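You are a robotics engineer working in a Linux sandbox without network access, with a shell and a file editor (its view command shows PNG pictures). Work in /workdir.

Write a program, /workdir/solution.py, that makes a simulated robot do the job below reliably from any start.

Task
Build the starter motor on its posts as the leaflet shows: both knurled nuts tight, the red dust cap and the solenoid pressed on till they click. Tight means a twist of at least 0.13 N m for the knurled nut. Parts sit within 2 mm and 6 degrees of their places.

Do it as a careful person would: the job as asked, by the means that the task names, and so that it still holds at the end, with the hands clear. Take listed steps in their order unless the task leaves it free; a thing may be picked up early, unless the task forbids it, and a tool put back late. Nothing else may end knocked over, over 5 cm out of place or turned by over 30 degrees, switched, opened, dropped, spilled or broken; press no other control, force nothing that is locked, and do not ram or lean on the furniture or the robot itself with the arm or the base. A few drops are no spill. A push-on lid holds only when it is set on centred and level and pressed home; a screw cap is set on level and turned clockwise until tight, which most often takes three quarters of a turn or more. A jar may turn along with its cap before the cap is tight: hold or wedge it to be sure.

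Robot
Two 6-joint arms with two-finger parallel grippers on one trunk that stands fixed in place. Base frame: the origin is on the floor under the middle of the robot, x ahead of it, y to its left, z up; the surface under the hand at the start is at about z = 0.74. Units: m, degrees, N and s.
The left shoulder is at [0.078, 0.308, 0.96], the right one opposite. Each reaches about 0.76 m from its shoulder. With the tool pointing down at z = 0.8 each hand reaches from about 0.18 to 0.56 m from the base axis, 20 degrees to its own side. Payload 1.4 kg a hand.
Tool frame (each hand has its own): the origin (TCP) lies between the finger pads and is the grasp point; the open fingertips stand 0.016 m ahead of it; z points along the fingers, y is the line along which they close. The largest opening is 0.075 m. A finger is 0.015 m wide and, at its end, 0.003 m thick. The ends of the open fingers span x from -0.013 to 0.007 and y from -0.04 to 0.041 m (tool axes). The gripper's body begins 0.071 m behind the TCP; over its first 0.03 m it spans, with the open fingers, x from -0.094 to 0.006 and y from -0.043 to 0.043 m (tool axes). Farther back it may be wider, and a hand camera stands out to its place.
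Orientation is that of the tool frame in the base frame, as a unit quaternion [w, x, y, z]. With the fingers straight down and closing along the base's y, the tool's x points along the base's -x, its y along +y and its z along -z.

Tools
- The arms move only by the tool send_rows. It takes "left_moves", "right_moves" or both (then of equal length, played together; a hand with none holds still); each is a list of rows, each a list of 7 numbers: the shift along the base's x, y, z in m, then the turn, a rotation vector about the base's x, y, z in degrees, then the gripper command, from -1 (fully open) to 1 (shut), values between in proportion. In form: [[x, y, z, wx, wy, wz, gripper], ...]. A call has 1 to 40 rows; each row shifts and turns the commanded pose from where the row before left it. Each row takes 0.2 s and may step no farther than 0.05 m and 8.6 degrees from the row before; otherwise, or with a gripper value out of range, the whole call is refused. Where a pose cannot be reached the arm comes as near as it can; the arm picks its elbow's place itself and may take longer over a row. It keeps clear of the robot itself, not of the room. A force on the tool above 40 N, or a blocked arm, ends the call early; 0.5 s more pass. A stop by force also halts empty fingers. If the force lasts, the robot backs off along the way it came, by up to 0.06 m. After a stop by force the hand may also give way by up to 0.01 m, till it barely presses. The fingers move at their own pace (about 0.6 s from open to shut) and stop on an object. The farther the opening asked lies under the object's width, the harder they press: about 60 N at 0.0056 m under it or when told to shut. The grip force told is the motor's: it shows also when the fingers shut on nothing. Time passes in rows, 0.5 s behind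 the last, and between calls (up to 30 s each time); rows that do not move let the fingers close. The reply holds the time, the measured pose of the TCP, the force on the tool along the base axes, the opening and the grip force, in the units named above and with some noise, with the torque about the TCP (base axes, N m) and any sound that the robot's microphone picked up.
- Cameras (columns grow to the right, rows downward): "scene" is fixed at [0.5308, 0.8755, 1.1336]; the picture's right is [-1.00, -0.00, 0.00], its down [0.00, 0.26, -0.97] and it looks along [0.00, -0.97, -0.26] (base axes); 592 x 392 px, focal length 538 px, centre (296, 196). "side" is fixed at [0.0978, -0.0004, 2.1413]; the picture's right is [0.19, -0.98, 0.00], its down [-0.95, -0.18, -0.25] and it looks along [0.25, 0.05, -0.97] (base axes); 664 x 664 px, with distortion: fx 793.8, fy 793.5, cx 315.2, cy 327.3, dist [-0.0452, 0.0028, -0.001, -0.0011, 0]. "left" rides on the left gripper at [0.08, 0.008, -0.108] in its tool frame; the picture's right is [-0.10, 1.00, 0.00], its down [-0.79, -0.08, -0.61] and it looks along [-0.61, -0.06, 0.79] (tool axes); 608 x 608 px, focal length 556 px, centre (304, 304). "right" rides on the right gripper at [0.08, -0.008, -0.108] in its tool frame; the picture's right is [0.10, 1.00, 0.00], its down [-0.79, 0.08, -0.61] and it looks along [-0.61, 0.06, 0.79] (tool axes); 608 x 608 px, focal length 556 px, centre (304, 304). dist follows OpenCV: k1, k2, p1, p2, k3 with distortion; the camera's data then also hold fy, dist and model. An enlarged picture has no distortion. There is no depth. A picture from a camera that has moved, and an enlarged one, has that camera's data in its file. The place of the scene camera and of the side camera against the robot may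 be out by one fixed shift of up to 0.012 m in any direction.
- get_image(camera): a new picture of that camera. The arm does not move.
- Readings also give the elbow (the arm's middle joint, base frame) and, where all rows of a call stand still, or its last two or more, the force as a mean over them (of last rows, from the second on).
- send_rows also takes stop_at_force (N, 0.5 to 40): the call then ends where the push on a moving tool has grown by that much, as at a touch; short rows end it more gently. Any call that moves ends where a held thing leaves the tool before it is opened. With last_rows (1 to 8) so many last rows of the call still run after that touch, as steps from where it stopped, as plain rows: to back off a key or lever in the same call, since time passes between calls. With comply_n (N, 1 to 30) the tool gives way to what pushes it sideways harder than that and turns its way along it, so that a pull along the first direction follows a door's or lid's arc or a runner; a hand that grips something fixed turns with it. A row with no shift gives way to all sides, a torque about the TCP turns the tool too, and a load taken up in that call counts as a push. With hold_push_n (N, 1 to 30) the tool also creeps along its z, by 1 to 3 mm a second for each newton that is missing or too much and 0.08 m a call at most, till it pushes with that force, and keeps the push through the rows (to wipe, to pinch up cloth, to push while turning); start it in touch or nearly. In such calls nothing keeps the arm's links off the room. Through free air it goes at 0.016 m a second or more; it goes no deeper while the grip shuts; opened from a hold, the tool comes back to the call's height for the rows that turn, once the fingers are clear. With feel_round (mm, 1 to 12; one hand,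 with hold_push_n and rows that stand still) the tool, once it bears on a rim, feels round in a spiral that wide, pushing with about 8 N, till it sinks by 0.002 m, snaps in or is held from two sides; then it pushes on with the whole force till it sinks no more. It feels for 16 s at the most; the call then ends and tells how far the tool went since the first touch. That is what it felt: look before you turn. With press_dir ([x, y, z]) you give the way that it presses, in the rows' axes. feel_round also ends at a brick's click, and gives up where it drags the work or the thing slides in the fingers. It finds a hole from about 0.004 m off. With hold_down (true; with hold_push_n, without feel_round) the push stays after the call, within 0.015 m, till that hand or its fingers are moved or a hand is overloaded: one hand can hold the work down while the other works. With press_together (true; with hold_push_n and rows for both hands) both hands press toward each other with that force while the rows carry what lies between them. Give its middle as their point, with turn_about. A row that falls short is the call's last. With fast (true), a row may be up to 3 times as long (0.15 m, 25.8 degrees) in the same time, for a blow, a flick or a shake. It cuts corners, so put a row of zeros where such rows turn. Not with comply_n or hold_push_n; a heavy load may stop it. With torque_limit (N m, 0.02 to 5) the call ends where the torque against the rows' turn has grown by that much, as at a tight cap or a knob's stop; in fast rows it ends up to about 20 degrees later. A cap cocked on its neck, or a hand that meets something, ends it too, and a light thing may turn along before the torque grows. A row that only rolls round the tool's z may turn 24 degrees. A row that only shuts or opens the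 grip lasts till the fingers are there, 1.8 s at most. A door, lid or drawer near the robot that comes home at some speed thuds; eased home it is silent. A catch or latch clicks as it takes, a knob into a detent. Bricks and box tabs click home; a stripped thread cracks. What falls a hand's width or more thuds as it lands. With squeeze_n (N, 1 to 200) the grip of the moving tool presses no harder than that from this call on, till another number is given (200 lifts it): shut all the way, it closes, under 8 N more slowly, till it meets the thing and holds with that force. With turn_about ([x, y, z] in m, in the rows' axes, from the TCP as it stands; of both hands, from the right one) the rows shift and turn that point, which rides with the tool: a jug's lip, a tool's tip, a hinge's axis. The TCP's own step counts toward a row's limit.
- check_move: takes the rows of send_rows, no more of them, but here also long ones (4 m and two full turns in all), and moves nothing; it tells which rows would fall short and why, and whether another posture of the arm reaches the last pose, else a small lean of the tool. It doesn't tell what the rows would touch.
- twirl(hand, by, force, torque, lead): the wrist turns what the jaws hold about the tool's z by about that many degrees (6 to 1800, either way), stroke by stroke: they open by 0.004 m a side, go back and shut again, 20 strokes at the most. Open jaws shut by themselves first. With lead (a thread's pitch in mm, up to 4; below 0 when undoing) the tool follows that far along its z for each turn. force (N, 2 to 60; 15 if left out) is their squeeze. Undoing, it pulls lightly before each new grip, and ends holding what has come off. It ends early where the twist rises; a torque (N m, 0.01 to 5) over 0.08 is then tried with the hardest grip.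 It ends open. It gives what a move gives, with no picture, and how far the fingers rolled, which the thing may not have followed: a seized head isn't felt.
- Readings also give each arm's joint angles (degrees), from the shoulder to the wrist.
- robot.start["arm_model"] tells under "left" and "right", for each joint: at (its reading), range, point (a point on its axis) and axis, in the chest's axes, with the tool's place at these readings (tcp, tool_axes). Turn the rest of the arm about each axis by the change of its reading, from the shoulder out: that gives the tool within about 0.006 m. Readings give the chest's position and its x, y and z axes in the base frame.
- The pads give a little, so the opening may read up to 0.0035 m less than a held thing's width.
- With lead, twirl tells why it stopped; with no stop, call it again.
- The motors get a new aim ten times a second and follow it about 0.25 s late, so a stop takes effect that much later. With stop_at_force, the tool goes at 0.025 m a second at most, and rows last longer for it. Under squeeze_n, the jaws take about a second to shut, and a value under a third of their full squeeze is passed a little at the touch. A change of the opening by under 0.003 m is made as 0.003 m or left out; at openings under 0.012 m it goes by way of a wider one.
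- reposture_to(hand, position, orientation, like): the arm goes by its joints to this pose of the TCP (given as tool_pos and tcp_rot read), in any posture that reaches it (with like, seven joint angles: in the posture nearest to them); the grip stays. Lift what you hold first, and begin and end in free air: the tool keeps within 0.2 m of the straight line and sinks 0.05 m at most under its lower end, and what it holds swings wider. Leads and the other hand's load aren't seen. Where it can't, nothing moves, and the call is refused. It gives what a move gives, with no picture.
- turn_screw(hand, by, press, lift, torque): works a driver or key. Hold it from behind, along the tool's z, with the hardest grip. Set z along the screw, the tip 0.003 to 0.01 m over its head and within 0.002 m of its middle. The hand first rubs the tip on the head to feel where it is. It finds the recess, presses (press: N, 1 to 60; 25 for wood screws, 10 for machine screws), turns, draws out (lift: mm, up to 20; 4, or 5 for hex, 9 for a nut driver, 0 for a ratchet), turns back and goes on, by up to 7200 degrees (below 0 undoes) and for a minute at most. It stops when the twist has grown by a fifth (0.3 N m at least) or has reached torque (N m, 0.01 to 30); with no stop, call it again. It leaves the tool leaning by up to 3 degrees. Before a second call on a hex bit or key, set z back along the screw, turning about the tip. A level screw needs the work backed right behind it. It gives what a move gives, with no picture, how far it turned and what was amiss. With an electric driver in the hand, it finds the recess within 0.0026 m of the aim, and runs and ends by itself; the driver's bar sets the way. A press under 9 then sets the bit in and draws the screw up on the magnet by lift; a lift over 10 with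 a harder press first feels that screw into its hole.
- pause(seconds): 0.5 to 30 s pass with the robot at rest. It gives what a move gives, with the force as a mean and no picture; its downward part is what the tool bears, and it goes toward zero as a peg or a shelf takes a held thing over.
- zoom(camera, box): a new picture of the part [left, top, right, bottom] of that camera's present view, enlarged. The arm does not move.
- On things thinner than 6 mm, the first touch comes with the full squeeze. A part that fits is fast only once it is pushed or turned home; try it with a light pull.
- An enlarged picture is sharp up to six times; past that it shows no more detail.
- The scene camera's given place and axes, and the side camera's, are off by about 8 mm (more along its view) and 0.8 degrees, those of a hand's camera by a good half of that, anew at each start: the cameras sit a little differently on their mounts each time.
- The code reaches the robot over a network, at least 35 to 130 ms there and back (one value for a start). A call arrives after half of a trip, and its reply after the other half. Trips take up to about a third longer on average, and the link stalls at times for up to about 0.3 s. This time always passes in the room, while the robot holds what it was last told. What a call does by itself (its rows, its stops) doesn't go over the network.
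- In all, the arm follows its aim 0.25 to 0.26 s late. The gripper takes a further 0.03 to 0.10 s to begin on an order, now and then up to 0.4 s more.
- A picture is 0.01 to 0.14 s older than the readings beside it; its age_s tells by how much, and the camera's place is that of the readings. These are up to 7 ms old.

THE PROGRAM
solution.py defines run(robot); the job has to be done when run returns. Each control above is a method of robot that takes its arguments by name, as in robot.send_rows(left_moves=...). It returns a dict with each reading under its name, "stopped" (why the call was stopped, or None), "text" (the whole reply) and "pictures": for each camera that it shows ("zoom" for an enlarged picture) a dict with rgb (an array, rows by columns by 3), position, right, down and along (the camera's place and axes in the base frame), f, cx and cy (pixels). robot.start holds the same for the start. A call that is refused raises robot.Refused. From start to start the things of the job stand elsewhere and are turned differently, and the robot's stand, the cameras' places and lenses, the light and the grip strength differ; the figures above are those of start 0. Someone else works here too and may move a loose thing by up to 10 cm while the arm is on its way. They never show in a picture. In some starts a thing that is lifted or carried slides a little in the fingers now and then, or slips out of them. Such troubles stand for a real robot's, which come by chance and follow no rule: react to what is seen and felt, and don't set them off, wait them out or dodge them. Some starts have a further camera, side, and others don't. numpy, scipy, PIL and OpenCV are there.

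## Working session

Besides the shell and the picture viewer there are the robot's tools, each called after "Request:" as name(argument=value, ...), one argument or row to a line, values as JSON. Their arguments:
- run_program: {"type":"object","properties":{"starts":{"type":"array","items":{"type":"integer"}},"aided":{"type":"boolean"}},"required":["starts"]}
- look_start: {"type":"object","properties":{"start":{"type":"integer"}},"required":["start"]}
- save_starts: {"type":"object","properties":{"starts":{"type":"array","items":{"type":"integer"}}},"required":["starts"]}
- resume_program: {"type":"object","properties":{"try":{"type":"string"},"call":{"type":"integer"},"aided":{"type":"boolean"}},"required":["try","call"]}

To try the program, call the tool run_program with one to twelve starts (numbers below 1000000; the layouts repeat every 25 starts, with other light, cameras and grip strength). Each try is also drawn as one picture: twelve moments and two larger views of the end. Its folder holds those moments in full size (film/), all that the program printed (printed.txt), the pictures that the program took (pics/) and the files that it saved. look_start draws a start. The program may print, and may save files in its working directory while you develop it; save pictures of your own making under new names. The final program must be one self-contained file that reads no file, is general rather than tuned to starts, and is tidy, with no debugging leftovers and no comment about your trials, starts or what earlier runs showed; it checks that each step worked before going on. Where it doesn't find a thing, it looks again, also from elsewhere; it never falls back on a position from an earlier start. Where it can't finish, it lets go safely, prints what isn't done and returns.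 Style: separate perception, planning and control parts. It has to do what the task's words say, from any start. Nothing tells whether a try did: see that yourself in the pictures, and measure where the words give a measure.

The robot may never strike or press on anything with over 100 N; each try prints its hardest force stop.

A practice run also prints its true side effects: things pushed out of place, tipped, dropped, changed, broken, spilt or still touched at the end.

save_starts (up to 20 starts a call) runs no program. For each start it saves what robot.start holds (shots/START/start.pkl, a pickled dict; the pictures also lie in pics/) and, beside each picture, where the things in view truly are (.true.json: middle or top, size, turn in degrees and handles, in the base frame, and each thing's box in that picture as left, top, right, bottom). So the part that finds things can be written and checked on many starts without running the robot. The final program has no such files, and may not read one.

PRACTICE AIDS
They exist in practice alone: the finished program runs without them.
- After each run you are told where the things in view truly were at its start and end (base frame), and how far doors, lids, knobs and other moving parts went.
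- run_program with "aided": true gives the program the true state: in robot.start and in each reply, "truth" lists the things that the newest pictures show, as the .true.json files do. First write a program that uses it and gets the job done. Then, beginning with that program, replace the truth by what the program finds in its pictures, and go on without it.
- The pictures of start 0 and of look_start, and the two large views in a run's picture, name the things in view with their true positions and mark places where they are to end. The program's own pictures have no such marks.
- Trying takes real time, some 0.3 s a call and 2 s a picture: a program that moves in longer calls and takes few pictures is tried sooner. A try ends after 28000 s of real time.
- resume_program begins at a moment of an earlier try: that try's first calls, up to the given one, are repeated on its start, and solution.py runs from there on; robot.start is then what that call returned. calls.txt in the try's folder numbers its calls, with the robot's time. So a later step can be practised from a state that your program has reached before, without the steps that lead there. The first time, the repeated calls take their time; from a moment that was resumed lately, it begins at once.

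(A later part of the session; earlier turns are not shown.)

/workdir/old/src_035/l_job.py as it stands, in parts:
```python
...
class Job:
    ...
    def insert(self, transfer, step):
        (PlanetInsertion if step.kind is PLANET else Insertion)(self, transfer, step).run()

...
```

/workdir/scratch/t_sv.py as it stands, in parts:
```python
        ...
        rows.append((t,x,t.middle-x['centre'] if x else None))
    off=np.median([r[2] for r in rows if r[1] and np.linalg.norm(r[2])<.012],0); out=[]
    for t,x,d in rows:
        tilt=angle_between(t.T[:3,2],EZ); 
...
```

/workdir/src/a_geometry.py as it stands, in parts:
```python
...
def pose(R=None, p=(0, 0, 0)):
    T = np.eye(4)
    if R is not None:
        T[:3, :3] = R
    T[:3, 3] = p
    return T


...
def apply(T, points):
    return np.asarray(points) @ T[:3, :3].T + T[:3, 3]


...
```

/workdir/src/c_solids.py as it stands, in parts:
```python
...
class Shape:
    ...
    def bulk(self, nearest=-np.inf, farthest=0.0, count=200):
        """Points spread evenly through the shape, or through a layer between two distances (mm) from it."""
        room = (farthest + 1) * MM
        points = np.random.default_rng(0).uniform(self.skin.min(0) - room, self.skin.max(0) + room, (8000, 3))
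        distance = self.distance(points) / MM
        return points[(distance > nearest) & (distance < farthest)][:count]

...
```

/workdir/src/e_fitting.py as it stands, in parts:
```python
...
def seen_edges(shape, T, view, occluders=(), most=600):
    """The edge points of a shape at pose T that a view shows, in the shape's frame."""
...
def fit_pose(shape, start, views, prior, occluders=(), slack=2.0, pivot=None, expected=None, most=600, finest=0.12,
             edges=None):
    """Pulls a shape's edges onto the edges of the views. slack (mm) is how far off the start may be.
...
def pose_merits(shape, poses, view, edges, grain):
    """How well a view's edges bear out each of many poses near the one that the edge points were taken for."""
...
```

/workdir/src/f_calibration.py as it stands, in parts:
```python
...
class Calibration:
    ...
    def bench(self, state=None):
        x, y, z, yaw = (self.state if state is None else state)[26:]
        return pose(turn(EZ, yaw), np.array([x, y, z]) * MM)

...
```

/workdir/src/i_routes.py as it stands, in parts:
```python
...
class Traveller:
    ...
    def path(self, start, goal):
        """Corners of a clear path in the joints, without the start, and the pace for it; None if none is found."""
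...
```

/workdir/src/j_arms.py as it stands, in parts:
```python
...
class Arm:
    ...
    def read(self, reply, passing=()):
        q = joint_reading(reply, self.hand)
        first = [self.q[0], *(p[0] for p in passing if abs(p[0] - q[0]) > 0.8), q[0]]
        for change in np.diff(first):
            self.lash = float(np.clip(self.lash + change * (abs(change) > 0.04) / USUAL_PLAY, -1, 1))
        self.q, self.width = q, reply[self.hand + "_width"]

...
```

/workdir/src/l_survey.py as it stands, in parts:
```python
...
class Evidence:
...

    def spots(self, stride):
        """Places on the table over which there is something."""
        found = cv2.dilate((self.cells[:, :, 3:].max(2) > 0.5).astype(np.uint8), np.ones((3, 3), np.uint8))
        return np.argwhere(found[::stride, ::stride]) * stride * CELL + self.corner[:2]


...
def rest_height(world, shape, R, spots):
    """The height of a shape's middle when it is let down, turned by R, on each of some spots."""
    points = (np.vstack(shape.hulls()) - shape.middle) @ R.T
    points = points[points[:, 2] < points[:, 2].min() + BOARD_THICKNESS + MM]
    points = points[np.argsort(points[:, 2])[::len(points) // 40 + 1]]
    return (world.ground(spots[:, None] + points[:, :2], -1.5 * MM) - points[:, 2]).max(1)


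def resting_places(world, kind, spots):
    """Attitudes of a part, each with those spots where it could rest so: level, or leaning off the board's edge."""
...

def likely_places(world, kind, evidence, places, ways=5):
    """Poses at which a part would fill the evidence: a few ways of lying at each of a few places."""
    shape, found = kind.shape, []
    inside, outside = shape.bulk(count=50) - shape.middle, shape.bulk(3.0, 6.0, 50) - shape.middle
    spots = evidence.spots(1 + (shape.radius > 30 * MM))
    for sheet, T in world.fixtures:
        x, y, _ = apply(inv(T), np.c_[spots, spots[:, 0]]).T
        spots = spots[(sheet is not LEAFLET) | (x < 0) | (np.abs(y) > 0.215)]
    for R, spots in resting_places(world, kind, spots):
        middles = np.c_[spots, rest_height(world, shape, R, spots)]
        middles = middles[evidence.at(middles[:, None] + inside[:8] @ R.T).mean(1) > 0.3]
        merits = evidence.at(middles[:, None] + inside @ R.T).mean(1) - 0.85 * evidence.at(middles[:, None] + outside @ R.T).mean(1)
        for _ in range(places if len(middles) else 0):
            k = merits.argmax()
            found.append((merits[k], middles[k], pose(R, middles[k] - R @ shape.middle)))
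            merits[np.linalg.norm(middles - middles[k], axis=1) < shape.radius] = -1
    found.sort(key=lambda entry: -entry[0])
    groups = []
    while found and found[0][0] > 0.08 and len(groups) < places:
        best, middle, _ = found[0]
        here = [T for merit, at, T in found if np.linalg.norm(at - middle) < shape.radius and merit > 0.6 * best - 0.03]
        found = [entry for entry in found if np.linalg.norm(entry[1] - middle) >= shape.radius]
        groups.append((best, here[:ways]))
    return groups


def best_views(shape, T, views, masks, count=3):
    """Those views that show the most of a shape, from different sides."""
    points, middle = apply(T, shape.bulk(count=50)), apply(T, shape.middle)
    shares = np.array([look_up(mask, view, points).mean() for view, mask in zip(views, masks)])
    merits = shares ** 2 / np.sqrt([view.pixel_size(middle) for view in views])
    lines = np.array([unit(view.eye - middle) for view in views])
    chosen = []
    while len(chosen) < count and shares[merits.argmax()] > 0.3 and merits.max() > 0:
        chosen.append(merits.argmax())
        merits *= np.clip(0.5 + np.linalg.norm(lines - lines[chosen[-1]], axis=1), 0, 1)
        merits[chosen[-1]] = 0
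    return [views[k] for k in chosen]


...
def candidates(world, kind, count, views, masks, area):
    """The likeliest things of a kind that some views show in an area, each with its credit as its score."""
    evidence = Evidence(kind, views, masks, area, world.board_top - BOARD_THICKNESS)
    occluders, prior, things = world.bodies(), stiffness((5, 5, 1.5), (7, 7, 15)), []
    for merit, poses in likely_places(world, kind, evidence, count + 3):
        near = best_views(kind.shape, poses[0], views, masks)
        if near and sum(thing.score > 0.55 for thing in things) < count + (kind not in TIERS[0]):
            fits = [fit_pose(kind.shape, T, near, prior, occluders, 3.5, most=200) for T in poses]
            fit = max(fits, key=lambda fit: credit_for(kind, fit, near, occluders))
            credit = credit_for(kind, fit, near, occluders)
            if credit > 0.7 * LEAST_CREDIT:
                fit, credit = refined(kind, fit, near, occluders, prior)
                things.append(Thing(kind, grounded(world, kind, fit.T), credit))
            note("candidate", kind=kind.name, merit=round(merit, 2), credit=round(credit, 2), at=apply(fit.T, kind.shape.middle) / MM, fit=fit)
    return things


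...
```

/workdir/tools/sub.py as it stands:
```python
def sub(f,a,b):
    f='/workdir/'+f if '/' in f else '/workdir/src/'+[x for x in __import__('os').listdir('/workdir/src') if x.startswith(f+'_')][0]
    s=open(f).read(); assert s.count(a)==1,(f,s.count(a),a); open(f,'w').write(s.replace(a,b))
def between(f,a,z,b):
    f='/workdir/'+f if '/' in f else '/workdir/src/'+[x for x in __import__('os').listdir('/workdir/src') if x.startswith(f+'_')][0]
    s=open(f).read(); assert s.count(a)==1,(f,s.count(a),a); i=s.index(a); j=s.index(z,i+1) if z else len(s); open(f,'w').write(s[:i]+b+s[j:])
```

```bash
cd /workdir; cat src/k_sight.py src/m_mover.py src/n_handling.py src/p_job.py
```

```text
from j_arms import *


def other(hand):
    return HANDS[1 - HANDS.index(hand)]


class Sight:
    """Takes pictures with the hands' cameras and measures in them."""

    def __init__(self, robot, rig, calibration, world):
        self.robot, self.rig, self.calibration, self.world = robot, rig, calibration, world
        self.lenses = {hand: view_of(robot.start["pictures"][hand]) for hand in HANDS}

    def would_show(self, hand, tool, width, thing):
        """The share of a loose part that a hand's camera would see from a pose."""
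        lens = self.lenses[hand]
        view = View(lens.rgb, lens.f, lens.centre, tool @ self.calibration.mount(hand))
        points = apply(thing.T, thing.kind.shape.skin[::len(thing.kind.shape.skin) // 60 + 1])
        occluders = self.world.bodies(without=thing) + gripper_bodies(tool, width)
        return (view.shows(view.project(points), 25) & ~hidden(view.eye, points, occluders)).mean()

    def picture(self, hand, around=None, radius=0.0):
        """A view from a hand's camera, enlarged to a radius round a point where that gains much."""
        camera = self.calibration.camera(self.rig.arms[hand].posture)
        lens, picture = self.lenses[hand], None
        if around is not None:
            whole = View(lens.rgb, lens.f, lens.centre, camera)
            half = max(radius / whole.pixel_size(around), lens.size.min() / 8)
            if half < 0.36 * lens.size.min():
                middle = np.clip(whole.project(around), half, lens.size - half)
                picture = self.robot.zoom(camera=hand, box=np.r_[middle - half, middle + half].tolist())["pictures"]["zoom"]
        if picture is None:
            picture = self.robot.get_image(camera=hand)["pictures"][hand]
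        view = view_of(picture, self.calibration.camera(self.rig.arms[hand].posture))
        view.posture = self.rig.arms[hand].posture
        view.doubt_point = view.eye + view.camera[:3, 2] * 0.15 if around is None else around
        view.doubt = self.calibration.doubt(view.posture, view.doubt_point)
        view.hands = self.hands(hand)
        return view

    def hands(self, hand):
        """The hands as far as they can hide things from the camera of one of them."""
        return [body for side in HANDS for body in self.rig.bodies(side)[:3]] + [(CAMERA_BODY, self.rig.tool(other(hand)))]

    def loads(self):
        return [body for hand in HANDS for body in self.rig.bodies(hand)[3:]]

    def learn_fingers(self, hand, picture):
        camera = self.calibration.mount(hand)
        spread = math.sqrt(self.calibration.covariance.diagonal()[13 * HANDS.index(hand) + 7:][:3].max())
        fit = fit_fingers(view_of(picture, camera), self.rig.arms[hand].width, 1 + 2.5 * spread)
        return fit.score > 0.7 and self.calibration.learn_mount(hand, camera, fit)

    def search_housing(self, view, reach):
        """Finds the housing in a view though it may be far from where it is expected."""
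        bench, occluders, starts = self.calibration.bench(), [], []
        middle = apply(bench, HOUSING.middle)
        for roll, scale in itertools.product((-5, -2.5, 0, 2.5, 5), (0.9, 0.95, 1, 1.05, 1.1)):
            T = shifted(turned_about(bench, turn(middle - view.eye, roll), middle), (middle - view.eye) * (scale - 1))
            merit, shift = slide_search(HOUSING, T, view, reach, occluders, grain=1.5, most=200)
            starts.append((merit, swung(T, view, shift, apply(T, HOUSING.middle))))
        starts.sort(key=lambda start: -start[0])
        fit = max((fit_pose(HOUSING, T, [view], stiffness(30, 6), occluders, slack=5) for _, T in starts[:3]),
                  key=lambda fit: fit.score)
        return fit_pose(HOUSING, fit.T, [view], stiffness(30, 6), occluders, slack=1, most=1200)

    def learn_housing(self, view, reach):
        """Calibrates with a view of the bare housing. Tells whether it showed the housing well."""
        doubt, view.doubt = view.doubt, np.zeros((6, 6))
        fit = self.search_housing(view, reach)
        view.doubt = doubt
        note("housing", hand=view.posture.hand, fit=fit)
        return fit.score > 0.55 and fit.count > 250 and self.calibration.learn_bench(view.posture, view, fit)

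    def anchor(self, view, without=None):
        """Corrects a view's pose, and with it its hand's, by where it shows the motor. Tells whether it could."""
        world, shape, arm = self.world, self.world.motor_shape(without), self.rig.arms[view.posture.hand]
        doubt, view.doubt = view.doubt, np.zeros((6, 6))
        pivot = apply(inv(world.bench), view.doubt_point)
        occluders = self.loads() + [thing.body for thing in world.loose] + world.fixtures
        occluders += [(thing.kind.shape, world.bench @ thing.T) for thing in world.built
                      if thing.kind in LOOSELY_SEATED or thing is without]
        expected = inv(arm.fix) @ world.bench
        _, shift = slide_search(shape, expected, view, 5, occluders, grain=0.5, most=400)
        start = swung(expected, view, shift, view.doubt_point)
        fit = fit_pose(shape, start, [view], np.linalg.inv(4 * doubt), occluders, 1.5, pivot, world.bench, most=1200)
        view.anchored = fit.score > 0.52 and fit.count > 80
        view.doubt = fit.covariance(view.doubt_point) if view.anchored else doubt
        if view.anchored:
            arm.fix = world.bench @ inv(fit.T)
        view.camera, view.hands = arm.fix @ view.camera, self.hands(view.posture.hand)
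        view.anchor_score = fit.score
        return view.anchored

    def follow_motor(self, view):
        """Looks for the motor farther afield, in case the board has slid. Tells whether it was found."""
        world, shape, starts = self.world, self.world.motor_shape(), []
        for yaw in range(-12, 13, 3):
            T = world.bench @ pose(turn(EZ, yaw))
            merit, shift = slide_search(shape, T, view, 45, self.loads(), grain=1.0, most=300)
            starts.append((merit, slid(T, view, shift, view.doubt_point, level=True)))
        starts.sort(key=lambda start: -start[0])
        fit = max((fit_pose(shape, T, [view], stiffness((10, 10, 0.1), (0.05, 0.05, 4)), self.loads(), 4) for _, T in starts[:3]),
                  key=lambda fit: fit.score)
        note("motor", [view], [(shape, fit.seen_at)], fit=fit, moved=motion_between(world.bench, fit.T, world.bench[:3, 3]))
        found = fit.score > max(0.5, view.anchor_score + 0.15) and fit.count > 150
        if found:
            world.slide_board(pose(turn(EZ, yaw_of(fit.T[:3, 0])), [*fit.T[:2, 3], world.board_top]))
        return found

    def motor_views(self, hands, point, without=None):
        """Views of a point of the motor, placed by the motor itself, less a part whose place is in doubt."""
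        views = [self.picture(hand, point, 0.07) for hand in hands]
        if not any([self.anchor(view, without) for view in views]) and any(self.follow_motor(view) for view in views[::-1]):
            for view in views:
                self.anchor(view, without)
        return views

    def measure_load(self, hand, views, steady):
        """Measures how a part lies in the hand. Unless it has been steady since the last look, it may have slid far."""
        load, tool = self.rig.arms[hand].load, self.rig.tool(hand)
        shape, expected, pads = load.kind.shape, tool @ load.T, apply(tool, EZ * 10 * MM)
        occluders = self.world.motor()
        prior = stiffness((2, 0.7, 2), (1.5, 4, 2.5), tool[:3, :3])

        def fit(start):
            return fit_pose(shape, start, views, prior, occluders, 2.0, apply(inv(start), pads), most=900)

        def merit(found):
            distance, angle = gap(found.T, expected)
            return found.score - 0.004 * angle - 4 * distance

        best = fit(expected)
        if not steady or best.score < load.score - 0.1:
            shifts = np.array([(x, 0, z) for x in range(-12, 13, 2) for z in range(-10, 19, 2)]) @ tool[:3, :3].T * MM
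            poses = poses_near(expected, pads, shifts, [turn(tool[:3, 1], a) for a in range(-24, 25, 4)])
            for start in likeliest_poses(shape, poses, views, occluders, 1.2):
                if gap(start, best.T)[0] > 2 * MM or gap(start, best.T)[1] > 3:
                    best = max(best, fit(start), key=lambda found: merit(found) + 0.03 * (found is best))
        return best

    def measure_seated(self, kind, seat, views):
        """Measures a part that should be on its seat but may have stuck above it, have tipped or have turned."""
        occluders = self.loads() + self.world.motor()
        middle = apply(seat, kind.shape.middle)

        def fit(start):
            return fit_pose(kind.shape, start, views, stiffness((1, 1, 2), (2.5, 2.5, 8)), occluders, 1.5)

        def merit(found):
            return found.score * min(found.count / 60, 1) - 8 * gap(found.T, seat)[0] - 0.003 * angle_between(found.T[:3, 2], EZ)

        starts = [shifted(seat, EZ * up * MM) for up in (0, 3, 6, 10)]
        starts += [seat @ pose(turn(EZ, a)) for a in range(-45, 61, 15) if a and kind in (CARRIER, BRUSH_PLATE)]
        best = max(map(fit, starts), key=merit)
        if best.score < 0.62 or gap(best.T, seat)[0] > 1.5 * MM:
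            shifts = np.array(list(itertools.product(range(-6, 7, 2), range(-6, 7, 2), range(0, 15, 2)))) * MM
            turns = [np.eye(3)] + [turn(heading(a), tilt) for tilt in (7, 14) for a in range(0, 360, 45)]
            poses = poses_near(shifted(seat, EZ * 4 * MM), middle + EZ * 4 * MM, shifts - EZ * 4 * MM, turns)
            best = max(best, *map(fit, likeliest_poses(kind.shape, poses, views, occluders, 1.2)), key=merit)
        return best

    def measure_nut(self, nut, views):
        """Measures how high a nut is on its stud. It may have gone down since it was last seen."""
        T, occluders = self.world.bench @ nut.T, self.world.motor(without=nut)
        return max((fit_pose(NUT.shape, shifted(T, -EZ * down * MM), views, stiffness((0.3, 0.3, 2), 1), occluders, 1.0)
                    for down in (0, 1.5, 3, 4.5, 6)), key=lambda fit: fit.score)

    def measure_built(self, thing, views):
        """Measures anew a part of the motor that has play, where the views show it."""
        occluders = self.loads() + self.world.motor(without=thing)
        prior = stiffness(0.3, (0.3, 0.3, 4) if thing.kind is CARRIER else (1.5, 1.5, 4))
        fit = fit_pose(thing.kind.shape, self.world.bench @ thing.T, views, prior, occluders, 1.2, EZ * 10 * MM, most=900)
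        if fit.score > 0.45 and fit.count > 40:
            thing.T = inv(self.world.bench) @ fit.T
        return fit

    def measure_thing(self, thing, view, reach):
        """Measures a loose part that may be off by reach (mm), as it lies on the ground."""
        shape = thing.kind.shape
        occluders = self.loads() + self.world.bodies(without=thing)
        _, shift = slide_search(shape, thing.T, view, reach, occluders, grain=0.5, most=300)
        start = swung(thing.T, view, shift, thing.middle)
        prior = stiffness((4, 4, 0.7), (3, 3, 6))
        return fit_pose(shape, start, [view], prior, occluders, 2.5, expected=thing.T, most=900)
from l_survey import *

PARKED = {hand: pose(leaning_tool(10 * SIDE[hand], 10), (0.3, 0.42 * SIDE[hand], 1.04)) for hand in HANDS}


class Mover:
    """Takes the arms through free air."""

    def __init__(self, rig, calibration, world):
        self.rig, self.calibration, self.world = rig, calibration, world

    def traveller(self, hand, opening=None, sweep=()):
        """sweep lists poses that the other hand is going to take."""
        arm, rival = self.rig.arms[hand], other(hand)
        balls = [arm_balls(rival, q) for q in [self.rig.joints(rival), *(solve_joints(rival, sweep)[0] if len(sweep) else ())]]
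        return Traveller(self.world, hand, arm.width if opening is None else opening, arm.load and arm.load.body,
                         tuple(map(np.concatenate, zip(*balls))))

    def set_opening(self, hand, opening):
        """Opens or shuts an empty hand, after lifting it to where there is room for that."""
        rig = self.rig
        if abs(rig.arms[hand].width - opening) > 2 * MM:
            traveller, here = self.traveller(hand), rig.joints(hand)
            widths = sorted((rig.arms[hand].width, opening))
            for joints in [here] + [traveller.lifted(here, up) for up in (0.03, 0.06, 0.1, 0.15)]:
                if traveller.obstacles.clearance(arm_chain(hand, joints)[0][None], *widths)[0] > 7 * MM:
                    break
            if joints is not here:
                self.go(hand, joints)
            rig.set_opening(hand, opening)

    def park(self, hand):
        if gap(self.rig.tool(hand), PARKED[hand])[0] > 0.03:
            self.go(hand, solve_joints(hand, PARKED[hand])[0][0], make_room=False)

    def go(self, hand, joints, opening=None, make_room=True):
        """Takes an arm to some joint angles, parking the other if that is in the way."""
        if opening is not None:
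            self.set_opening(hand, opening)
        traveller = self.traveller(hand)
        crowded = make_room and traveller.arm_gap(joints) < ARM_MARGIN + 30 * MM
        path = None if crowded else traveller.path(self.rig.joints(hand), joints)
        if path is None and make_room:
            self.park(other(hand))
            path = self.traveller(hand).path(self.rig.joints(hand), joints)
        if path is None:
            raise Stuck("there is no clear way")
        self.rig.travel({hand: path[0]}, path[1] * (0.6 if self.rig.arms[hand].load else 1))

    def go_to(self, hand, tool, opening=None):
        joints, margin = solve_joints(hand, tool)
        if margin[0] < -3:
            raise Stuck("a pose is out of reach")
        self.go(hand, np.clip(joints[0], JOINT_LOW + 3, JOINT_HIGH - 3), opening)

    def make_room(self, hand, sweep):
        """Parks the other arm if it is near any of some poses that a hand is going to take."""
        traveller = self.traveller(hand)
        if min(map(traveller.arm_gap, solve_joints(hand, sweep)[0])) < ARM_MARGIN + 10 * MM:
            self.park(other(hand))

    def look_from(self, hand, points, distances, preference, occluders=(), sweep=()):
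        """Takes a hand's camera to where it sees some points. Tells whether there is such a place."""
        choices = looking_tools(self.calibration.mount(hand), distances)
        joints = best_viewpoint(self.traveller(hand, FULL_OPENING, sweep), choices, points, occluders, preference,
                                self.rig.joints(hand))
        if joints is None:
            return False
        self.go(hand, joints, FULL_OPENING, make_room=False)
        return True

    def watch(self, hand, points, tool, sweep):
        """Brings the other hand's camera to where it sees some points from the side while a hand works at them."""
        own = unit(points.mean(0) - apply(tool, self.calibration.mount(hand)[:3, 3]))

        def preference(lines):
            length = np.linalg.norm(lines, axis=1)
            return 1.5 * (lines @ own / length) ** 2 + 1.5 * np.abs(lines[:, 2] / length + 0.55) + 4 * length

        occluders = gripper_bodies(tool, self.rig.arms[hand].width) + [(CAMERA_BODY, tool)] + self.world.motor()
        try:
            if self.look_from(other(hand), points, (0.22, 0.26, 0.31, 0.37), preference, occluders, sweep):
                return [hand, other(hand)]
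        except Stuck:
            self.back_out(other(hand))
        self.make_room(hand, sweep)
        return [hand]

    def back_out(self, hand):
        """Takes a hand back into free air after something has gone wrong."""
        rig, arm = self.rig, self.rig.arms[hand]
        arm.push, points, arm.exit = 0.0, arm.exit, []
        if not points and self.traveller(hand).room(rig.tool(hand)[None])[0] < 6 * MM:
            points = [rig.tool(hand)[:3, 3] + EZ * 0.04]
        for point in points:
            try:
                rig.go_straight(hand, pose(rig.tool(hand)[:3, :3], point), 0.008, rest=1)
            except Dropped:
                raise
            except Stuck:
                continue
from m_mover import *


class Missing(Stuck):
    """A part is not where it was last seen."""

    def __init__(self, thing):
        super().__init__(f"the {thing.kind.name} is not where it was")
        self.thing = thing


class Skill:
    """Something that one hand does in the course of a transfer."""

    def __init__(self, job, hand):
        self.rig, self.sight, self.mover, self.world = job.rig, job.sight, job.mover, job.world
        self.hand, self.arm = hand, job.rig.arms[hand]

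    @property
    def tool(self):
        return self.rig.tool(self.hand)

    def release(self, opening, way):
        self.arm.exit = [self.tool[:3, 3] + way]
        self.rig.let_go(self.hand, opening)
        self.rig.go_straight(self.hand, raised(self.tool, way), 0.012)
        self.arm.exit = []


class Picking(Skill):
    """Takes up a loose part."""

    def __init__(self, job, transfer):
        super().__init__(job, transfer.hand)
        self.site, self.take, self.thing = transfer.source, transfer.take, transfer.source.thing
        self.grip = self.site.grips.tools[self.take.index]

    @property
    def goal(self):
        return self.thing.T @ self.grip

    def locate(self):
        """Measures the part from where the hand's camera is."""
        thing = self.thing
        view = self.sight.picture(self.hand, thing.middle, thing.kind.shape.radius + 15 * MM)
        fit = self.sight.measure_thing(thing, view, 10)
        note("locate", [view], [(thing.kind.shape, fit.seen_at)], fit=fit, moved=motion_between(thing.T, fit.T, thing.middle))
        if fit.score < 0.4:
            raise Missing(thing)
        thing.T, self.arm.fix = fit.T, fit.T @ inv(fit.seen_at[0])

    def inspect(self):
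        thing, skin = self.thing, self.thing.kind.shape.skin

        def preference(lines):
            length = np.linalg.norm(lines, axis=1)
            return 4 * length + np.abs(lines[:, 2] / length + 0.75)

        if not self.mover.look_from(self.hand, apply(thing.T, skin[::len(skin) // 20 + 1]), (0.18, 0.23, 0.3), preference,
                                    self.world.bodies(without=thing)):
            raise Stuck(f"the {thing.kind.name} can't be seen")
        self.locate()

    def approach(self):
        """Brings the open hand to the start of its way in, measuring the part from as near as it can."""
        hand, take = self.hand, self.take
        nearer = [raised(self.goal, unit(take.way) * d) for d in np.arange(min(np.linalg.norm(take.way), 0.05), 0.012, -0.005)]
        shares = [self.sight.would_show(hand, tool, take.opening, self.thing) for tool in nearer]
        self.mover.make_room(hand, [self.goal, raised(self.goal, take.way)])
        if max(shares) < 0.5:
            self.inspect()
        self.mover.go_to(hand, raised(self.goal, take.way), take.opening)
        self.arm.exit = [self.tool[:3, 3]]
        if max(shares) >= 0.5:
            lookout = next(tool for tool, share in zip(nearer, shares) if share > max(shares) - 0.1)
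            if gap(lookout, self.tool)[0] > 8 * MM:
                self.rig.go_straight(hand, lookout, 0.02, rest=1, free=True)
            self.locate()
        distance, angle = gap(self.goal, self.site.tools[take.index])
        if distance > 9 * MM or angle > 12:
            raise Stuck(f"the {self.thing.kind.name} lies otherwise than was planned for")

    def feel_ground(self):
        """Sets the open fingertips lightly on the ground round the part, to learn how high the hand truly is."""
        rig, hand, arm = self.rig, self.hand, self.arm
        spot = self.thing.middle - EZ * self.thing.kind.height / 2

        def over_ground(tool):
            return apply(tool, gripper_points(np.array([arm.width]))[0])[:, 2].min() - spot[2]

        sink = jacobian(hand, rig.joints(hand), spot)[2, 1]
        rig.go_straight(hand, raised(self.goal, -EZ * (over_ground(self.goal) + 3 * MM)), 0.006, rest=1)
        for _ in range(4):
            before = over_ground(self.tool)
            rig.step_joints(hand, SHOULDER_JOINT * 3 * MM / -sink, rest=1)
            error = over_ground(self.tool)
            note("touch", before=before / MM, error=error / MM, strain=arm.strain)
            if before - error < 0.7 * MM and arm.strain[1] > 0.25:
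                break
        line = spot - apply(self.tool, self.rig.calibration.mount(hand)[:3, 3])
        arm.fix = shifted(arm.fix, line / -line[2] * np.clip(error + 0.2 * MM, -3.5 * MM, 3.5 * MM))
        rig.go_straight(hand, self.goal, 0.006, rest=2, free=True)

    def run(self):
        rig, hand, arm, thing, take, grips = self.rig, self.hand, self.arm, self.thing, self.take, self.site.grips
        self.approach()
        rig.go_straight(hand, raised(self.goal, unit(take.way) * 4 * MM), 0.015, rest=2, free=True)
        if grips.shallow[take.index]:
            self.feel_ground()
        tolerances = (1.0, 1.0, 0.4, 3, 3, 4) if grips.shallow[take.index] else (1.3, 1.3, 1.0, 2, 2, 3)
        rig.settle(hand, self.goal, EZ * 13 * MM, tolerances, 7)
        note("at grip", miss=motion_between(self.tool, self.goal, self.goal[:3, 3]))
        rig.shut(hand, thing.kind.squeeze)
        note("shut", width=arm.width, miss=motion_between(self.tool, self.goal, self.goal[:3, 3]))
        width = grips.width[take.index]
        if abs(arm.width - width + 1.2 * MM) > 3.5 * MM or arm.width < 0.4 * width:
            self.release(take.opening, take.way)
            raise Stuck(f"the grip has missed the {thing.kind.name}")
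        held = inv(self.tool) @ thing.T
        arm.hold(Load(thing.kind, shifted(held, EY * (inv(self.grip) - held)[1, 3]), grips, take.index))
        self.world.loose.remove(thing)
        lifted = raised(self.tool, EZ * self.site.headroom())
        arm.exit = [lifted[:3, 3], lifted[:3, 3] + take.carry]
        rig.go_straight(hand, lifted, 0.008)
        rig.go_straight(hand, raised(lifted, take.carry), 0.015)
        arm.exit = []


class Placing(Skill):
    """Puts down what a hand holds."""

    def __init__(self, job, transfer):
        super().__init__(job, transfer.hand)
        self.site, self.give, self.load = transfer.target, transfer.give, self.arm.load
        self.planned = self.site.tools[self.give.index]
        if self.load.kind.flips and (self.planned @ self.load.T)[:3, 2] @ self.site.T[:3, 2] < 0:
            self.load.T = self.load.T @ pose(turn(EX, 180), EZ * self.load.kind.height)

    def tool_for(self, T):
        """The tool pose that has the part at a pose, turned about its axis as near as it can be to the plan."""
        tools = T @ spins(np.arange(0, 360, self.load.kind.period or 2)) @ inv(self.load.T)
        return tools[np.einsum("nij,ij->n", tools[:, :3, :3], self.planned[:3, :3]).argmax()]


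class SettingDown(Placing):
    """Sets a part down on the board, to be gripped anew."""

    def run(self):
        rig, hand, arm, give = self.rig, self.hand, self.arm, self.give
        goal = self.tool_for(self.site.T)
        above = raised(goal, EZ * self.site.headroom())
        self.mover.make_room(hand, [goal, raised(above, give.carry)])
        self.mover.go_to(hand, raised(above, give.carry))
        arm.exit = [above[:3, 3], self.tool[:3, 3]]
        rig.go_straight(hand, above, 0.012, rest=2, free=True)
        rig.settle(hand, above, self.load.middle, (4, 4, 3, 1.5, 1.5, 5), 2)
        rig.go_straight(hand, raised(goal, -EZ * 2 * MM), 0.004, rest=1)
        sink = jacobian(hand, rig.joints(hand), apply(goal, self.load.middle))[2, 1]
        for _ in range(5):
            before = self.tool[2, 3]
            rig.step_joints(hand, SHOULDER_JOINT * 3 * MM / -sink, rest=1)
            note("set", over=(self.tool[2, 3] - goal[2, 3]) / MM, strain=arm.strain)
            if before - self.tool[2, 3] < MM and arm.strain[1] > 0.25:
                break
        T = self.tool @ self.load.T
        self.world.loose.append(Thing(self.load.kind, shifted(T, EZ * (self.site.T[2, 3] - T[2, 3]))))
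        self.release(give.opening, give.way)
from o_insertion import *


def blue_board(view):
    """The middle of the board as a fixed camera shows it."""
    xs, ys = np.meshgrid(np.arange(0.1, 0.8, 0.004), np.arange(-0.45, 0.5, 0.004), indexing="ij")
    pixels = view.project(np.dstack([xs, ys, 0 * xs + 0.752])).astype(np.float32)
    top = cv2.remap(view.rgb, pixels[..., 0], pixels[..., 1], cv2.INTER_LINEAR).astype(float) + 10
    blue = ((top[..., 2] / top[..., 0] > 1.25) & (top[..., 1] > 55)).astype(np.float32)
    cover = cv2.GaussianBlur(cv2.blur(blue, (137, 75), borderType=cv2.BORDER_CONSTANT), (0, 0), 3)
    k = np.unravel_index(cover.argmax(), cover.shape)
    return np.array([xs[k], ys[k], 0.752])


def housing_from_afar(view, near):
    starts = []
    for yaw in range(0, 360, 10):
        T = pose(turn(EZ, yaw), near)
        merit, shift = slide_search(HOUSING, T, view, 70, grain=1.5, most=200)
        starts.append((merit, slid(T, view, shift, apply(T, HOUSING.middle))))
    starts.sort(key=lambda start: -start[0])
    return max((fit_pose(HOUSING, T, [view], stiffness(40, (1, 1, 8)), slack=5) for _, T in starts[:4]),
               key=lambda fit: fit.score)


class Job:
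    def __init__(self, robot):
        self.robot = robot
        self.calibration = Calibration(robot.start)
        self.world = World(self.calibration.bench())
        self.rig = Rig(robot, self.calibration)
        self.sight = Sight(robot, self.rig, self.calibration, self.world)
        self.mover = Mover(self.rig, self.calibration, self.world)

    def calibrate(self):
        scene = view_of(self.robot.start["pictures"]["scene"])
        board = blue_board(scene)
        self.calibration.guess_bench(housing_from_afar(scene, board).T)
        self.world.bench, self.world.board = self.calibration.bench(), board[:2]
        self.world.fixtures = [(Shape([box(-300, 450, -500, 500, 100, 130, "black")]), self.world.bench)]
        for hand in HANDS:
            self.sight.learn_fingers(hand, self.robot.start["pictures"][hand])
        reach = 80
        for hand in HANDS:
            self.mover.park(other(hand))
            for azimuth, elevation in ((-10, 55), (-60, 70), (-35, 40)):
                wanted = heading(azimuth * SIDE[hand]) * math.cos(math.radians(elevation)) - EZ * math.sin(math.radians(elevation))
                self.mover.look_from(hand, apply(self.world.bench, [[0, -0.015, 0.07]]), (0.3, 0.34),
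                                     lambda lines: np.linalg.norm(lines - wanted * 0.3, axis=1) * 15)
                view = self.sight.picture(hand)
                if self.sight.learn_housing(view, reach):
                    reach = 30
                self.sight.learn_fingers(hand, dict(rgb=view.rgb, f=view.f, cx=view.centre[0], cy=view.centre[1]))
                self.world.bench = self.calibration.bench()
        self.world.fixtures = []

    def holder(self):
        return next((hand for hand in HANDS if self.rig.arms[hand].load), None)

    def advance(self, step, direct):
        """Takes a part one move nearer to its seat. Returns views of the seat if that move has put it there."""
        hand = self.holder()
        if hand:
            sources = [InHand(hand, self.rig.arms[hand].load)]
        else:
            sources = [Site(self.world, thing, thing.T) for thing in self.world.loose if thing.kind is step.kind]
        transfer, cost = min((next_transfer(self.world, source, step, direct) for source in sources), key=lambda plan: plan[1])
        if transfer is None:
            raise Stuck(f"there is no way to grip the {step.kind.name}")
        note("==", kind=step.kind.name, hand=transfer.hand, cost=round(cost, 1), tilt=transfer.target.grips.tilt[transfer.give.index], lift=transfer.give.lift, direct=bool(transfer.target.step))
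        if not hand:
            Picking(self, transfer).run()
        if transfer.target.step is None:
            return SettingDown(self, transfer).run()
        return INSERTIONS.get(step.kind, Insertion)(self, transfer).run()

    def check_seat(self, step, views):
        seat = self.world.seat(step)
        if step.kind is NUT:
            seat = shifted(seat, EZ * (NutInsertion.THREAD - step.seat[2]) * MM)
        fit = self.sight.measure_seated(step.kind, seat, views)
        note("after", views, [(step.kind.shape, fit.seen_at), (self.world.motor_shape(), [self.world.bench] * 2)], fit=fit,
             moved=motion_between(seat, fit.T, seat[:3, 3]), anchors=[v.anchor_score for v in views])
        T = fit.T if step.kind in LOOSELY_SEATED and fit.score > 0.45 else seat
        self.world.built.append(Thing(step.kind, inv(self.world.bench) @ T))
        return True

    def build(self, step):
        failures = 0
        for _ in range(8):
            try:
                views = self.advance(step, direct=failures < 2 or not self.holder())
                if views and self.check_seat(step, views):
                    return
                failures = 0
            except Stuck as trouble:
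                note("TROUBLE", trouble=trouble)
                failures += bool(self.holder())
                if isinstance(trouble, (Dropped, Missing)):
                    raise
                for hand in HANDS:
                    self.mover.back_out(hand)
        raise Stuck(f"the {step.kind.name} could not be put in its place")
```

```bash
cd /workdir; cat tools/sub.py; cat dev/layouts.py; python3 - <<'E'
import sys; sys.path.insert(0,'tools')
from sub import *
between('l','def likely_places','def best_views','''def likely_places(world, kind, evidence, count):
    """Yields the places where a part would fill the evidence best, each with the ways in which it could lie there.

    A way is an attitude, places for the part's middle, and how well it would fill the evidence at each."""
    shape, ways = kind.shape, []
    inside, outside = shape.bulk(count=50) - shape.middle, shape.bulk(3.0, 6.0, 50) - shape.middle
    spots = evidence.spots()
    for sheet, T in world.fixtures:
        x, y, _ = apply(inv(T), np.c_[spots, spots[:, 0]]).T
        spots = spots[(sheet is not LEAFLET) | (x < 0) | (np.abs(y) > 0.215)]
    for R, spots in resting_places(world, kind, spots):
        middles = np.c_[spots, rest_height(world, shape, R, spots)]
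        middles = middles[evidence.at(middles[:, None] + inside[:8] @ R.T).mean(1) > 0.25]
        if len(middles):
            filled, around = (evidence.at(middles[:, None] + points @ R.T).mean(1) for points in (inside, outside))
            ways.append((R, middles, filled - 0.85 * around))
    for _ in range(count if ways else 0):
        _, middles, merits = max(ways, key=lambda way: way[2].max())
        middle, best, here = middles[merits.argmax()], merits.max(), []
        if best < 0.06:
            return
        for R, middles, merits in ways:
            distances = np.linalg.norm(middles - middle, axis=1)
            near = (distances < 0.4 * shape.radius + 4 * MM) & (merits > 0.3 * best - 0.05)
            if near.any():
                here.append((R, middles[near], merits[near]))
            merits[distances < 0.8 * shape.radius] = -1
        yield sorted(here, key=lambda way: -way[2].max() - 0.1 * (abs(way[0][2, 2]) > 0.999))[:40]


def way_poses(shape, R, middles):
    poses = np.tile(pose(R), (len(middles), 1, 1))
    poses[:, :3, 3] = middles - R @ shape.middle
    return poses


def likeliest_ways(shape, ways, views, occluders, count=5):
    """Those poses among some ways of lying whose edges some views bear out best."""
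    starts = []
    for R, middles, merits in ways:
        poses = way_poses(shape, R, middles)
        edges = [seen_edges(shape, poses[merits.argmax()], view, occluders, 80) for view in views]
        borne = sum(pose_merits(shape, poses, view, some, 1.6) for view, some in zip(views, edges))
        merits = borne / (sum(len(some[0]) for some in edges) + 20) + 0.25 * merits
        starts.append((merits.max(), poses[merits.argmax()]))
    return [T for _, T in sorted(starts, key=lambda start: -start[0])[:count]]


''')
sub('l','''    def spots(self, stride):''','''    def spots(self):''')
sub('l','''found[::stride, ::stride]) * stride * CELL''','''found) * CELL''')
between('l','    for merit, poses in likely_places','            fit = max(fits','''    for ways in likely_places(world, kind, evidence, count + 3):
        R, middles, merits = ways[0]
        near = best_views(kind.shape, way_poses(kind.shape, R, middles)[merits.argmax()], views, masks)
        if near and sum(thing.score > 0.55 for thing in things) < count + (kind not in TIERS[0]):
            fits = [fit_pose(kind.shape, T, near, prior, occluders, 2.5, most=200) for T in likeliest_ways(kind.shape, ways, near, occluders)]
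''')
sub('l','merit=round(merit, 2)','merit=round(merits.max(), 2)')
E
cd scratch; python3 - <<'E'
import re
s=open('t_sv.py').read()
s=s.replace("""    off=np.median([r[2] for r in rows if r[1] and np.linalg.norm(r[2])<.012],0); out=[]
    for t,x,d in rows:""","""    good=[r for r in rows if r[1] and np.linalg.norm(r[2])<.014]; out=[]
    A=lambda p: np.array([[1,0,0,-p[1],0,p[2]*0],[0,1,0,p[0],0,0],[0,0,1,0,p[1],-p[0]]])
    from scipy.optimize import least_squares
    sol=least_squares(lambda z: np.concatenate([A(r[0].middle)@z-r[2] for r in good])/MM,np.zeros(6),loss='cauchy',x_scale=.01).x
    print('   frame',(A(w.bench[:3,3])@sol/MM).round(1),np.degrees(sol[3:]).round(2))
    for t,x,d in rows:
        off=A(t.middle)@sol""")
open('t_sv.py','w').write(s)
E
python3 t_sv.py 1 v
```

```text
def sub(f,a,b):
    f='/workdir/'+f if '/' in f else '/workdir/src/'+[x for x in __import__('os').listdir('/workdir/src') if x.startswith(f+'_')][0]
    s=open(f).read(); assert s.count(a)==1,(f,s.count(a),a); open(f,'w').write(s.replace(a,b))
def between(f,a,z,b):
    f='/workdir/'+f if '/' in f else '/workdir/src/'+[x for x in __import__('os').listdir('/workdir/src') if x.startswith(f+'_')][0]
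    s=open(f).read(); assert s.count(a)==1,(f,s.count(a),a); i=s.index(a); j=s.index(z,i+1) if z else len(s); open(f,'w').write(s[:i]+b+s[j:])
import sys,json,glob,pickle,time
sys.path.insert(0,'/workdir/src'); sys.path.insert(0,'/workdir/scratch'); sys.path.insert(0,'/workdir/dev')
from h_grasps import *
np.set_printoptions(precision=3,suppress=True,linewidth=170)
BYNAME={k.name:k for k in KINDS}; BYNAME['starter armature']=ARMATURE
def truth(s):
    T={}
    for f in sorted(glob.glob(f'/workdir/shots/{s}/pics/*.true.json')):
        for t in json.load(open(f))['things']: T[(t['name'],tuple(t['centre']))]=t
    return list(T.values())
def rough_world(s,rng):
    import t_house
    try: H=pickle.load(open(f'/workdir/scratch/house_{s}.pkl','rb'))
    except OSError:
        st=pickle.load(open(f'/workdir/shots/{s}/start.pkl','rb')); v=t_house.mkview(st['pictures']['scene']); c,q=t_house.board_middle(v); f,C=t_house.find(v,c); H=(f.T,c); pickle.dump(H,open(f'/workdir/scratch/house_{s}.pkl','wb'))
    w=World(pose(p=[*H[0][:2,3],0.752])); w.board=H[1][:2]
    for t in truth(s):
        k=BYNAME.get(t['name'])
        if k is None: continue
        R=turn(heading(rng.uniform(0,360)),t['tilt'])@turn(EZ,t['yaw']); th=Thing(k,pose(R,np.array(t['centre'])-R@k.shape.middle))
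        if t['tilt']==0 or t['tilt']>70:
            z=t['foot_top_z'][0]
        w.loose.append(th)
    return w
    field frame 0.25 0.65 [626.  75. 782.] [0.476 0.752 0.793] 7
    ring gear 0.27 0.77 [327. 318. 746.] [0.778 0.791 0.74 ] 7
    brush plate 0.33 0.38 [408.  97. 754.] [0.485 0.294 0.456] 9
    brush plate 0.3 0.03 [612.  80. 752.] [0.252 0.194 0.265] 9
    brush plate 0.24 0.08 [504. 336. 745.] [0.281 0.223 0.265] 10
    brush plate 0.24 0.01 [385.  72. 759.] [0.087 0.078 0.123] 10
    armature 0.36 0.09 [562. -81. 772.] [0.207 0.194 0.183] 14
    armature 0.36 0.15 [382. 210. 772.] [0.184 0.198 0.188] 15
    armature 0.31 0.63 [620. -19. 787.] [0.779 0.393 0.729] 15
    dust cap 0.42 0.75 [ 363. -271.  753.] [0.765 0.858 0.621] 16
    solenoid 0.24 0.82 [ 422. -142.  769.] [0.85  0.901 0.727] 19
    end bracket 0.3 0.79 [386. 221. 760.] [0.811 0.718 0.818] 22
    end bracket 0.28 0.08 [570. -79. 764.] [0.086 0.171 0.153] 22
    end bracket 0.25 0.07 [551. 115. 763.] [0.073 0.206 0.175] 23
    end bracket 0.23 0.18 [ 688. -169.  751.] [0.141 0.232 0.284] 23
    gear cover plate 0.24 0.61 [509. 336. 742.] [0.796 0.882 0.198] 24
    gear cover plate 0.21 0.13 [ 473. -223.  758.] [0.327 0.195 0.199] 24
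    gear cover plate 0.19 0.2 [511. 342. 746.] [0.178 0.394 0.205] 24
    gear cover plate 0.18 0.14 [489. 332. 746.] [0.128 0.148 0.325] 24
    pinion drive 0.36 0.17 [550. -82. 773.] [0.524 0.468 0.136] 26
    pinion drive 0.34 0.88 [ 472. -228.  768.] [0.932 0.839 0.872] 27
    pinion drive 0.3 0.16 [375. 208. 772.] [0.203 0.32  0.185] 27
    pinion drive 0.26 0.21 [504. 323. 758.] [0.328 0.292 0.245] 28
    holder 0.42 0.86 [553. -82. 772.] [0.872 0.872 0.826] 28
    holder 0.34 0.29 [540. 122. 772.] [0.531 0.121 0.197] 28
    holder 0.26 0.12 [ 690. -183.  760.] [0.136 0.131 0.085] 28
    holder 0.24 0.23 [ 693. -127.  761.] [0.166 0.276 0.248] 28
    holder 0.42 0.88 [546. 121. 759.] [0.889 0.828 0.917] 29
    holder 0.35 0.32 [555. -75. 762.] [0.686 0.125 0.129] 29
    holder 0.24 0.25 [ 689. -183.  750.] [0.283 0.262 0.191] 29
    holder 0.23 0.06 [528. 113. 762.] [0.07  0.273 0.067] 29
    planet carrier 0.29 0.2 [ 437. -327.  751.] [0.328 0.318 0.309] 31
    planet carrier 0.28 0.17 [ 217. -355.  752.] [0.169] 31
    planet carrier 0.28 0.23 [ 692. -166.  752.] [0.152 0.226 0.348] 32
    planet carrier 0.27 0.12 [536. 192. 764.] [0.309 0.103 0.228] 32
    solenoid plunger 0.35 0.51 [ 261. -280.  760.] [0.675 0.501 0.618] 33
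    solenoid plunger 0.32 0.35 [547. 120. 764.] [0.288 0.352 0.438] 34
    solenoid plunger 0.34 0.33 [551. -80. 774.] [0.351 0.328 0.293] 34
    solenoid plunger 0.33 0.19 [537. 124. 774.] [0.406 0.08  0.102] 34
    shift fork 0.5 0.49 [554. 213. 759.] [0.279 0.761 0.424] 37
    shift fork 0.42 0.2 [549. -85. 759.] [0.165 0.19  0.28 ] 38
    shift fork 0.41 0.19 [541. 114. 759.] [0.143 0.181 0.332] 38
    shift fork 0.4 0.26 [ 683. -173.  747.] [0.273 0.282 0.287] 39
    knurled nut 0.4 0.92 [ 629. -278.  743.] [0.938 0.926 0.899] 39
    knurled nut 0.37 0.65 [303.  29. 757.] [0.801 0.892 0.271] 40
    knurled nut 0.29 0.52 [ 624. -275.  748.] [0.283 0.641 0.652] 40
    knurled nut 0.26 0.38 [ 636. -284.  743.] [0.168 0.417 0.725] 40
    knurled nut 0.12 0.37 [ 626. -279.  747.] [0.398 0.292 0.394] 41
    planet gear 0.47 0.79 [ 549. -286.  752.] [0.608 0.962 0.828] 41
    planet gear 0.41 0.78 [ 604. -187.  746.] [0.79  0.808 0.74 ] 41
    planet gear 0.38 0.47 [ 507. -181.  761.] [0.449 0.363 0.533] 42
    planet gear 0.4 0.64 [ 535. -246.  752.] [0.641 0.969 0.309] 42
    planet gear 0.36 0.45 [ 544. -282.  755.] [0.264 0.952 0.256] 42
    planet gear 0.33 0.32 [415. -31. 759.] [0.321 0.315 0.336] 42
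    return spring 0.35 0.43 [ 604. -191.  745.] [0.601 0.357 0.505] 43
    return spring 0.32 0.48 [ 548. -289.  752.] [0.437 0.469 0.588] 43
    return spring 0.38 0.79 [ 509. -182.  758.] [0.807 0.789 0.774] 43
    return spring 0.25 0.27 [ 531. -245.  756.] [0.208 0.476 0.389] 44
START 1 bench-board [-21.626  15.898] leaflet [266.423  27.564] yaw -5.7 edge -224 missing ['planet carrier'] 3+40 s
   frame [-6.  -6.5 -0.8] [-0.69  0.03 -0.06]
   solenoid 0.82 t90, gear 0.77 BAD([-0.  9.  0.] tilt 0/0 yaw 0), cap 0.75 t0, frame 0.65 BAD([-0.  1. -0.] tilt 166/14 yaw -94), armature 0.63, plate 0.38 BAD([-2.  2. -4.] tilt 180/0 yaw 40), drive 0.88 BAD([ 0. -1. -4.] tilt 0/0 yaw 0), bracket 0.79 BAD([0. 7. 0.] tilt 0/0 yaw -1), plate 0.61 BAD([-0.  8.  0.] tilt 0/0 yaw 0), holder 0.88[104. 137.], holder 0.86[111. -66.], plunger 0.51 BAD([-3. -4.  1.] tilt 0/0 yaw 0), fork 0.49, nut 0.92, gear 0.79, spring 0.79, gear 0.78, nut 0.65, gear 0.64
```

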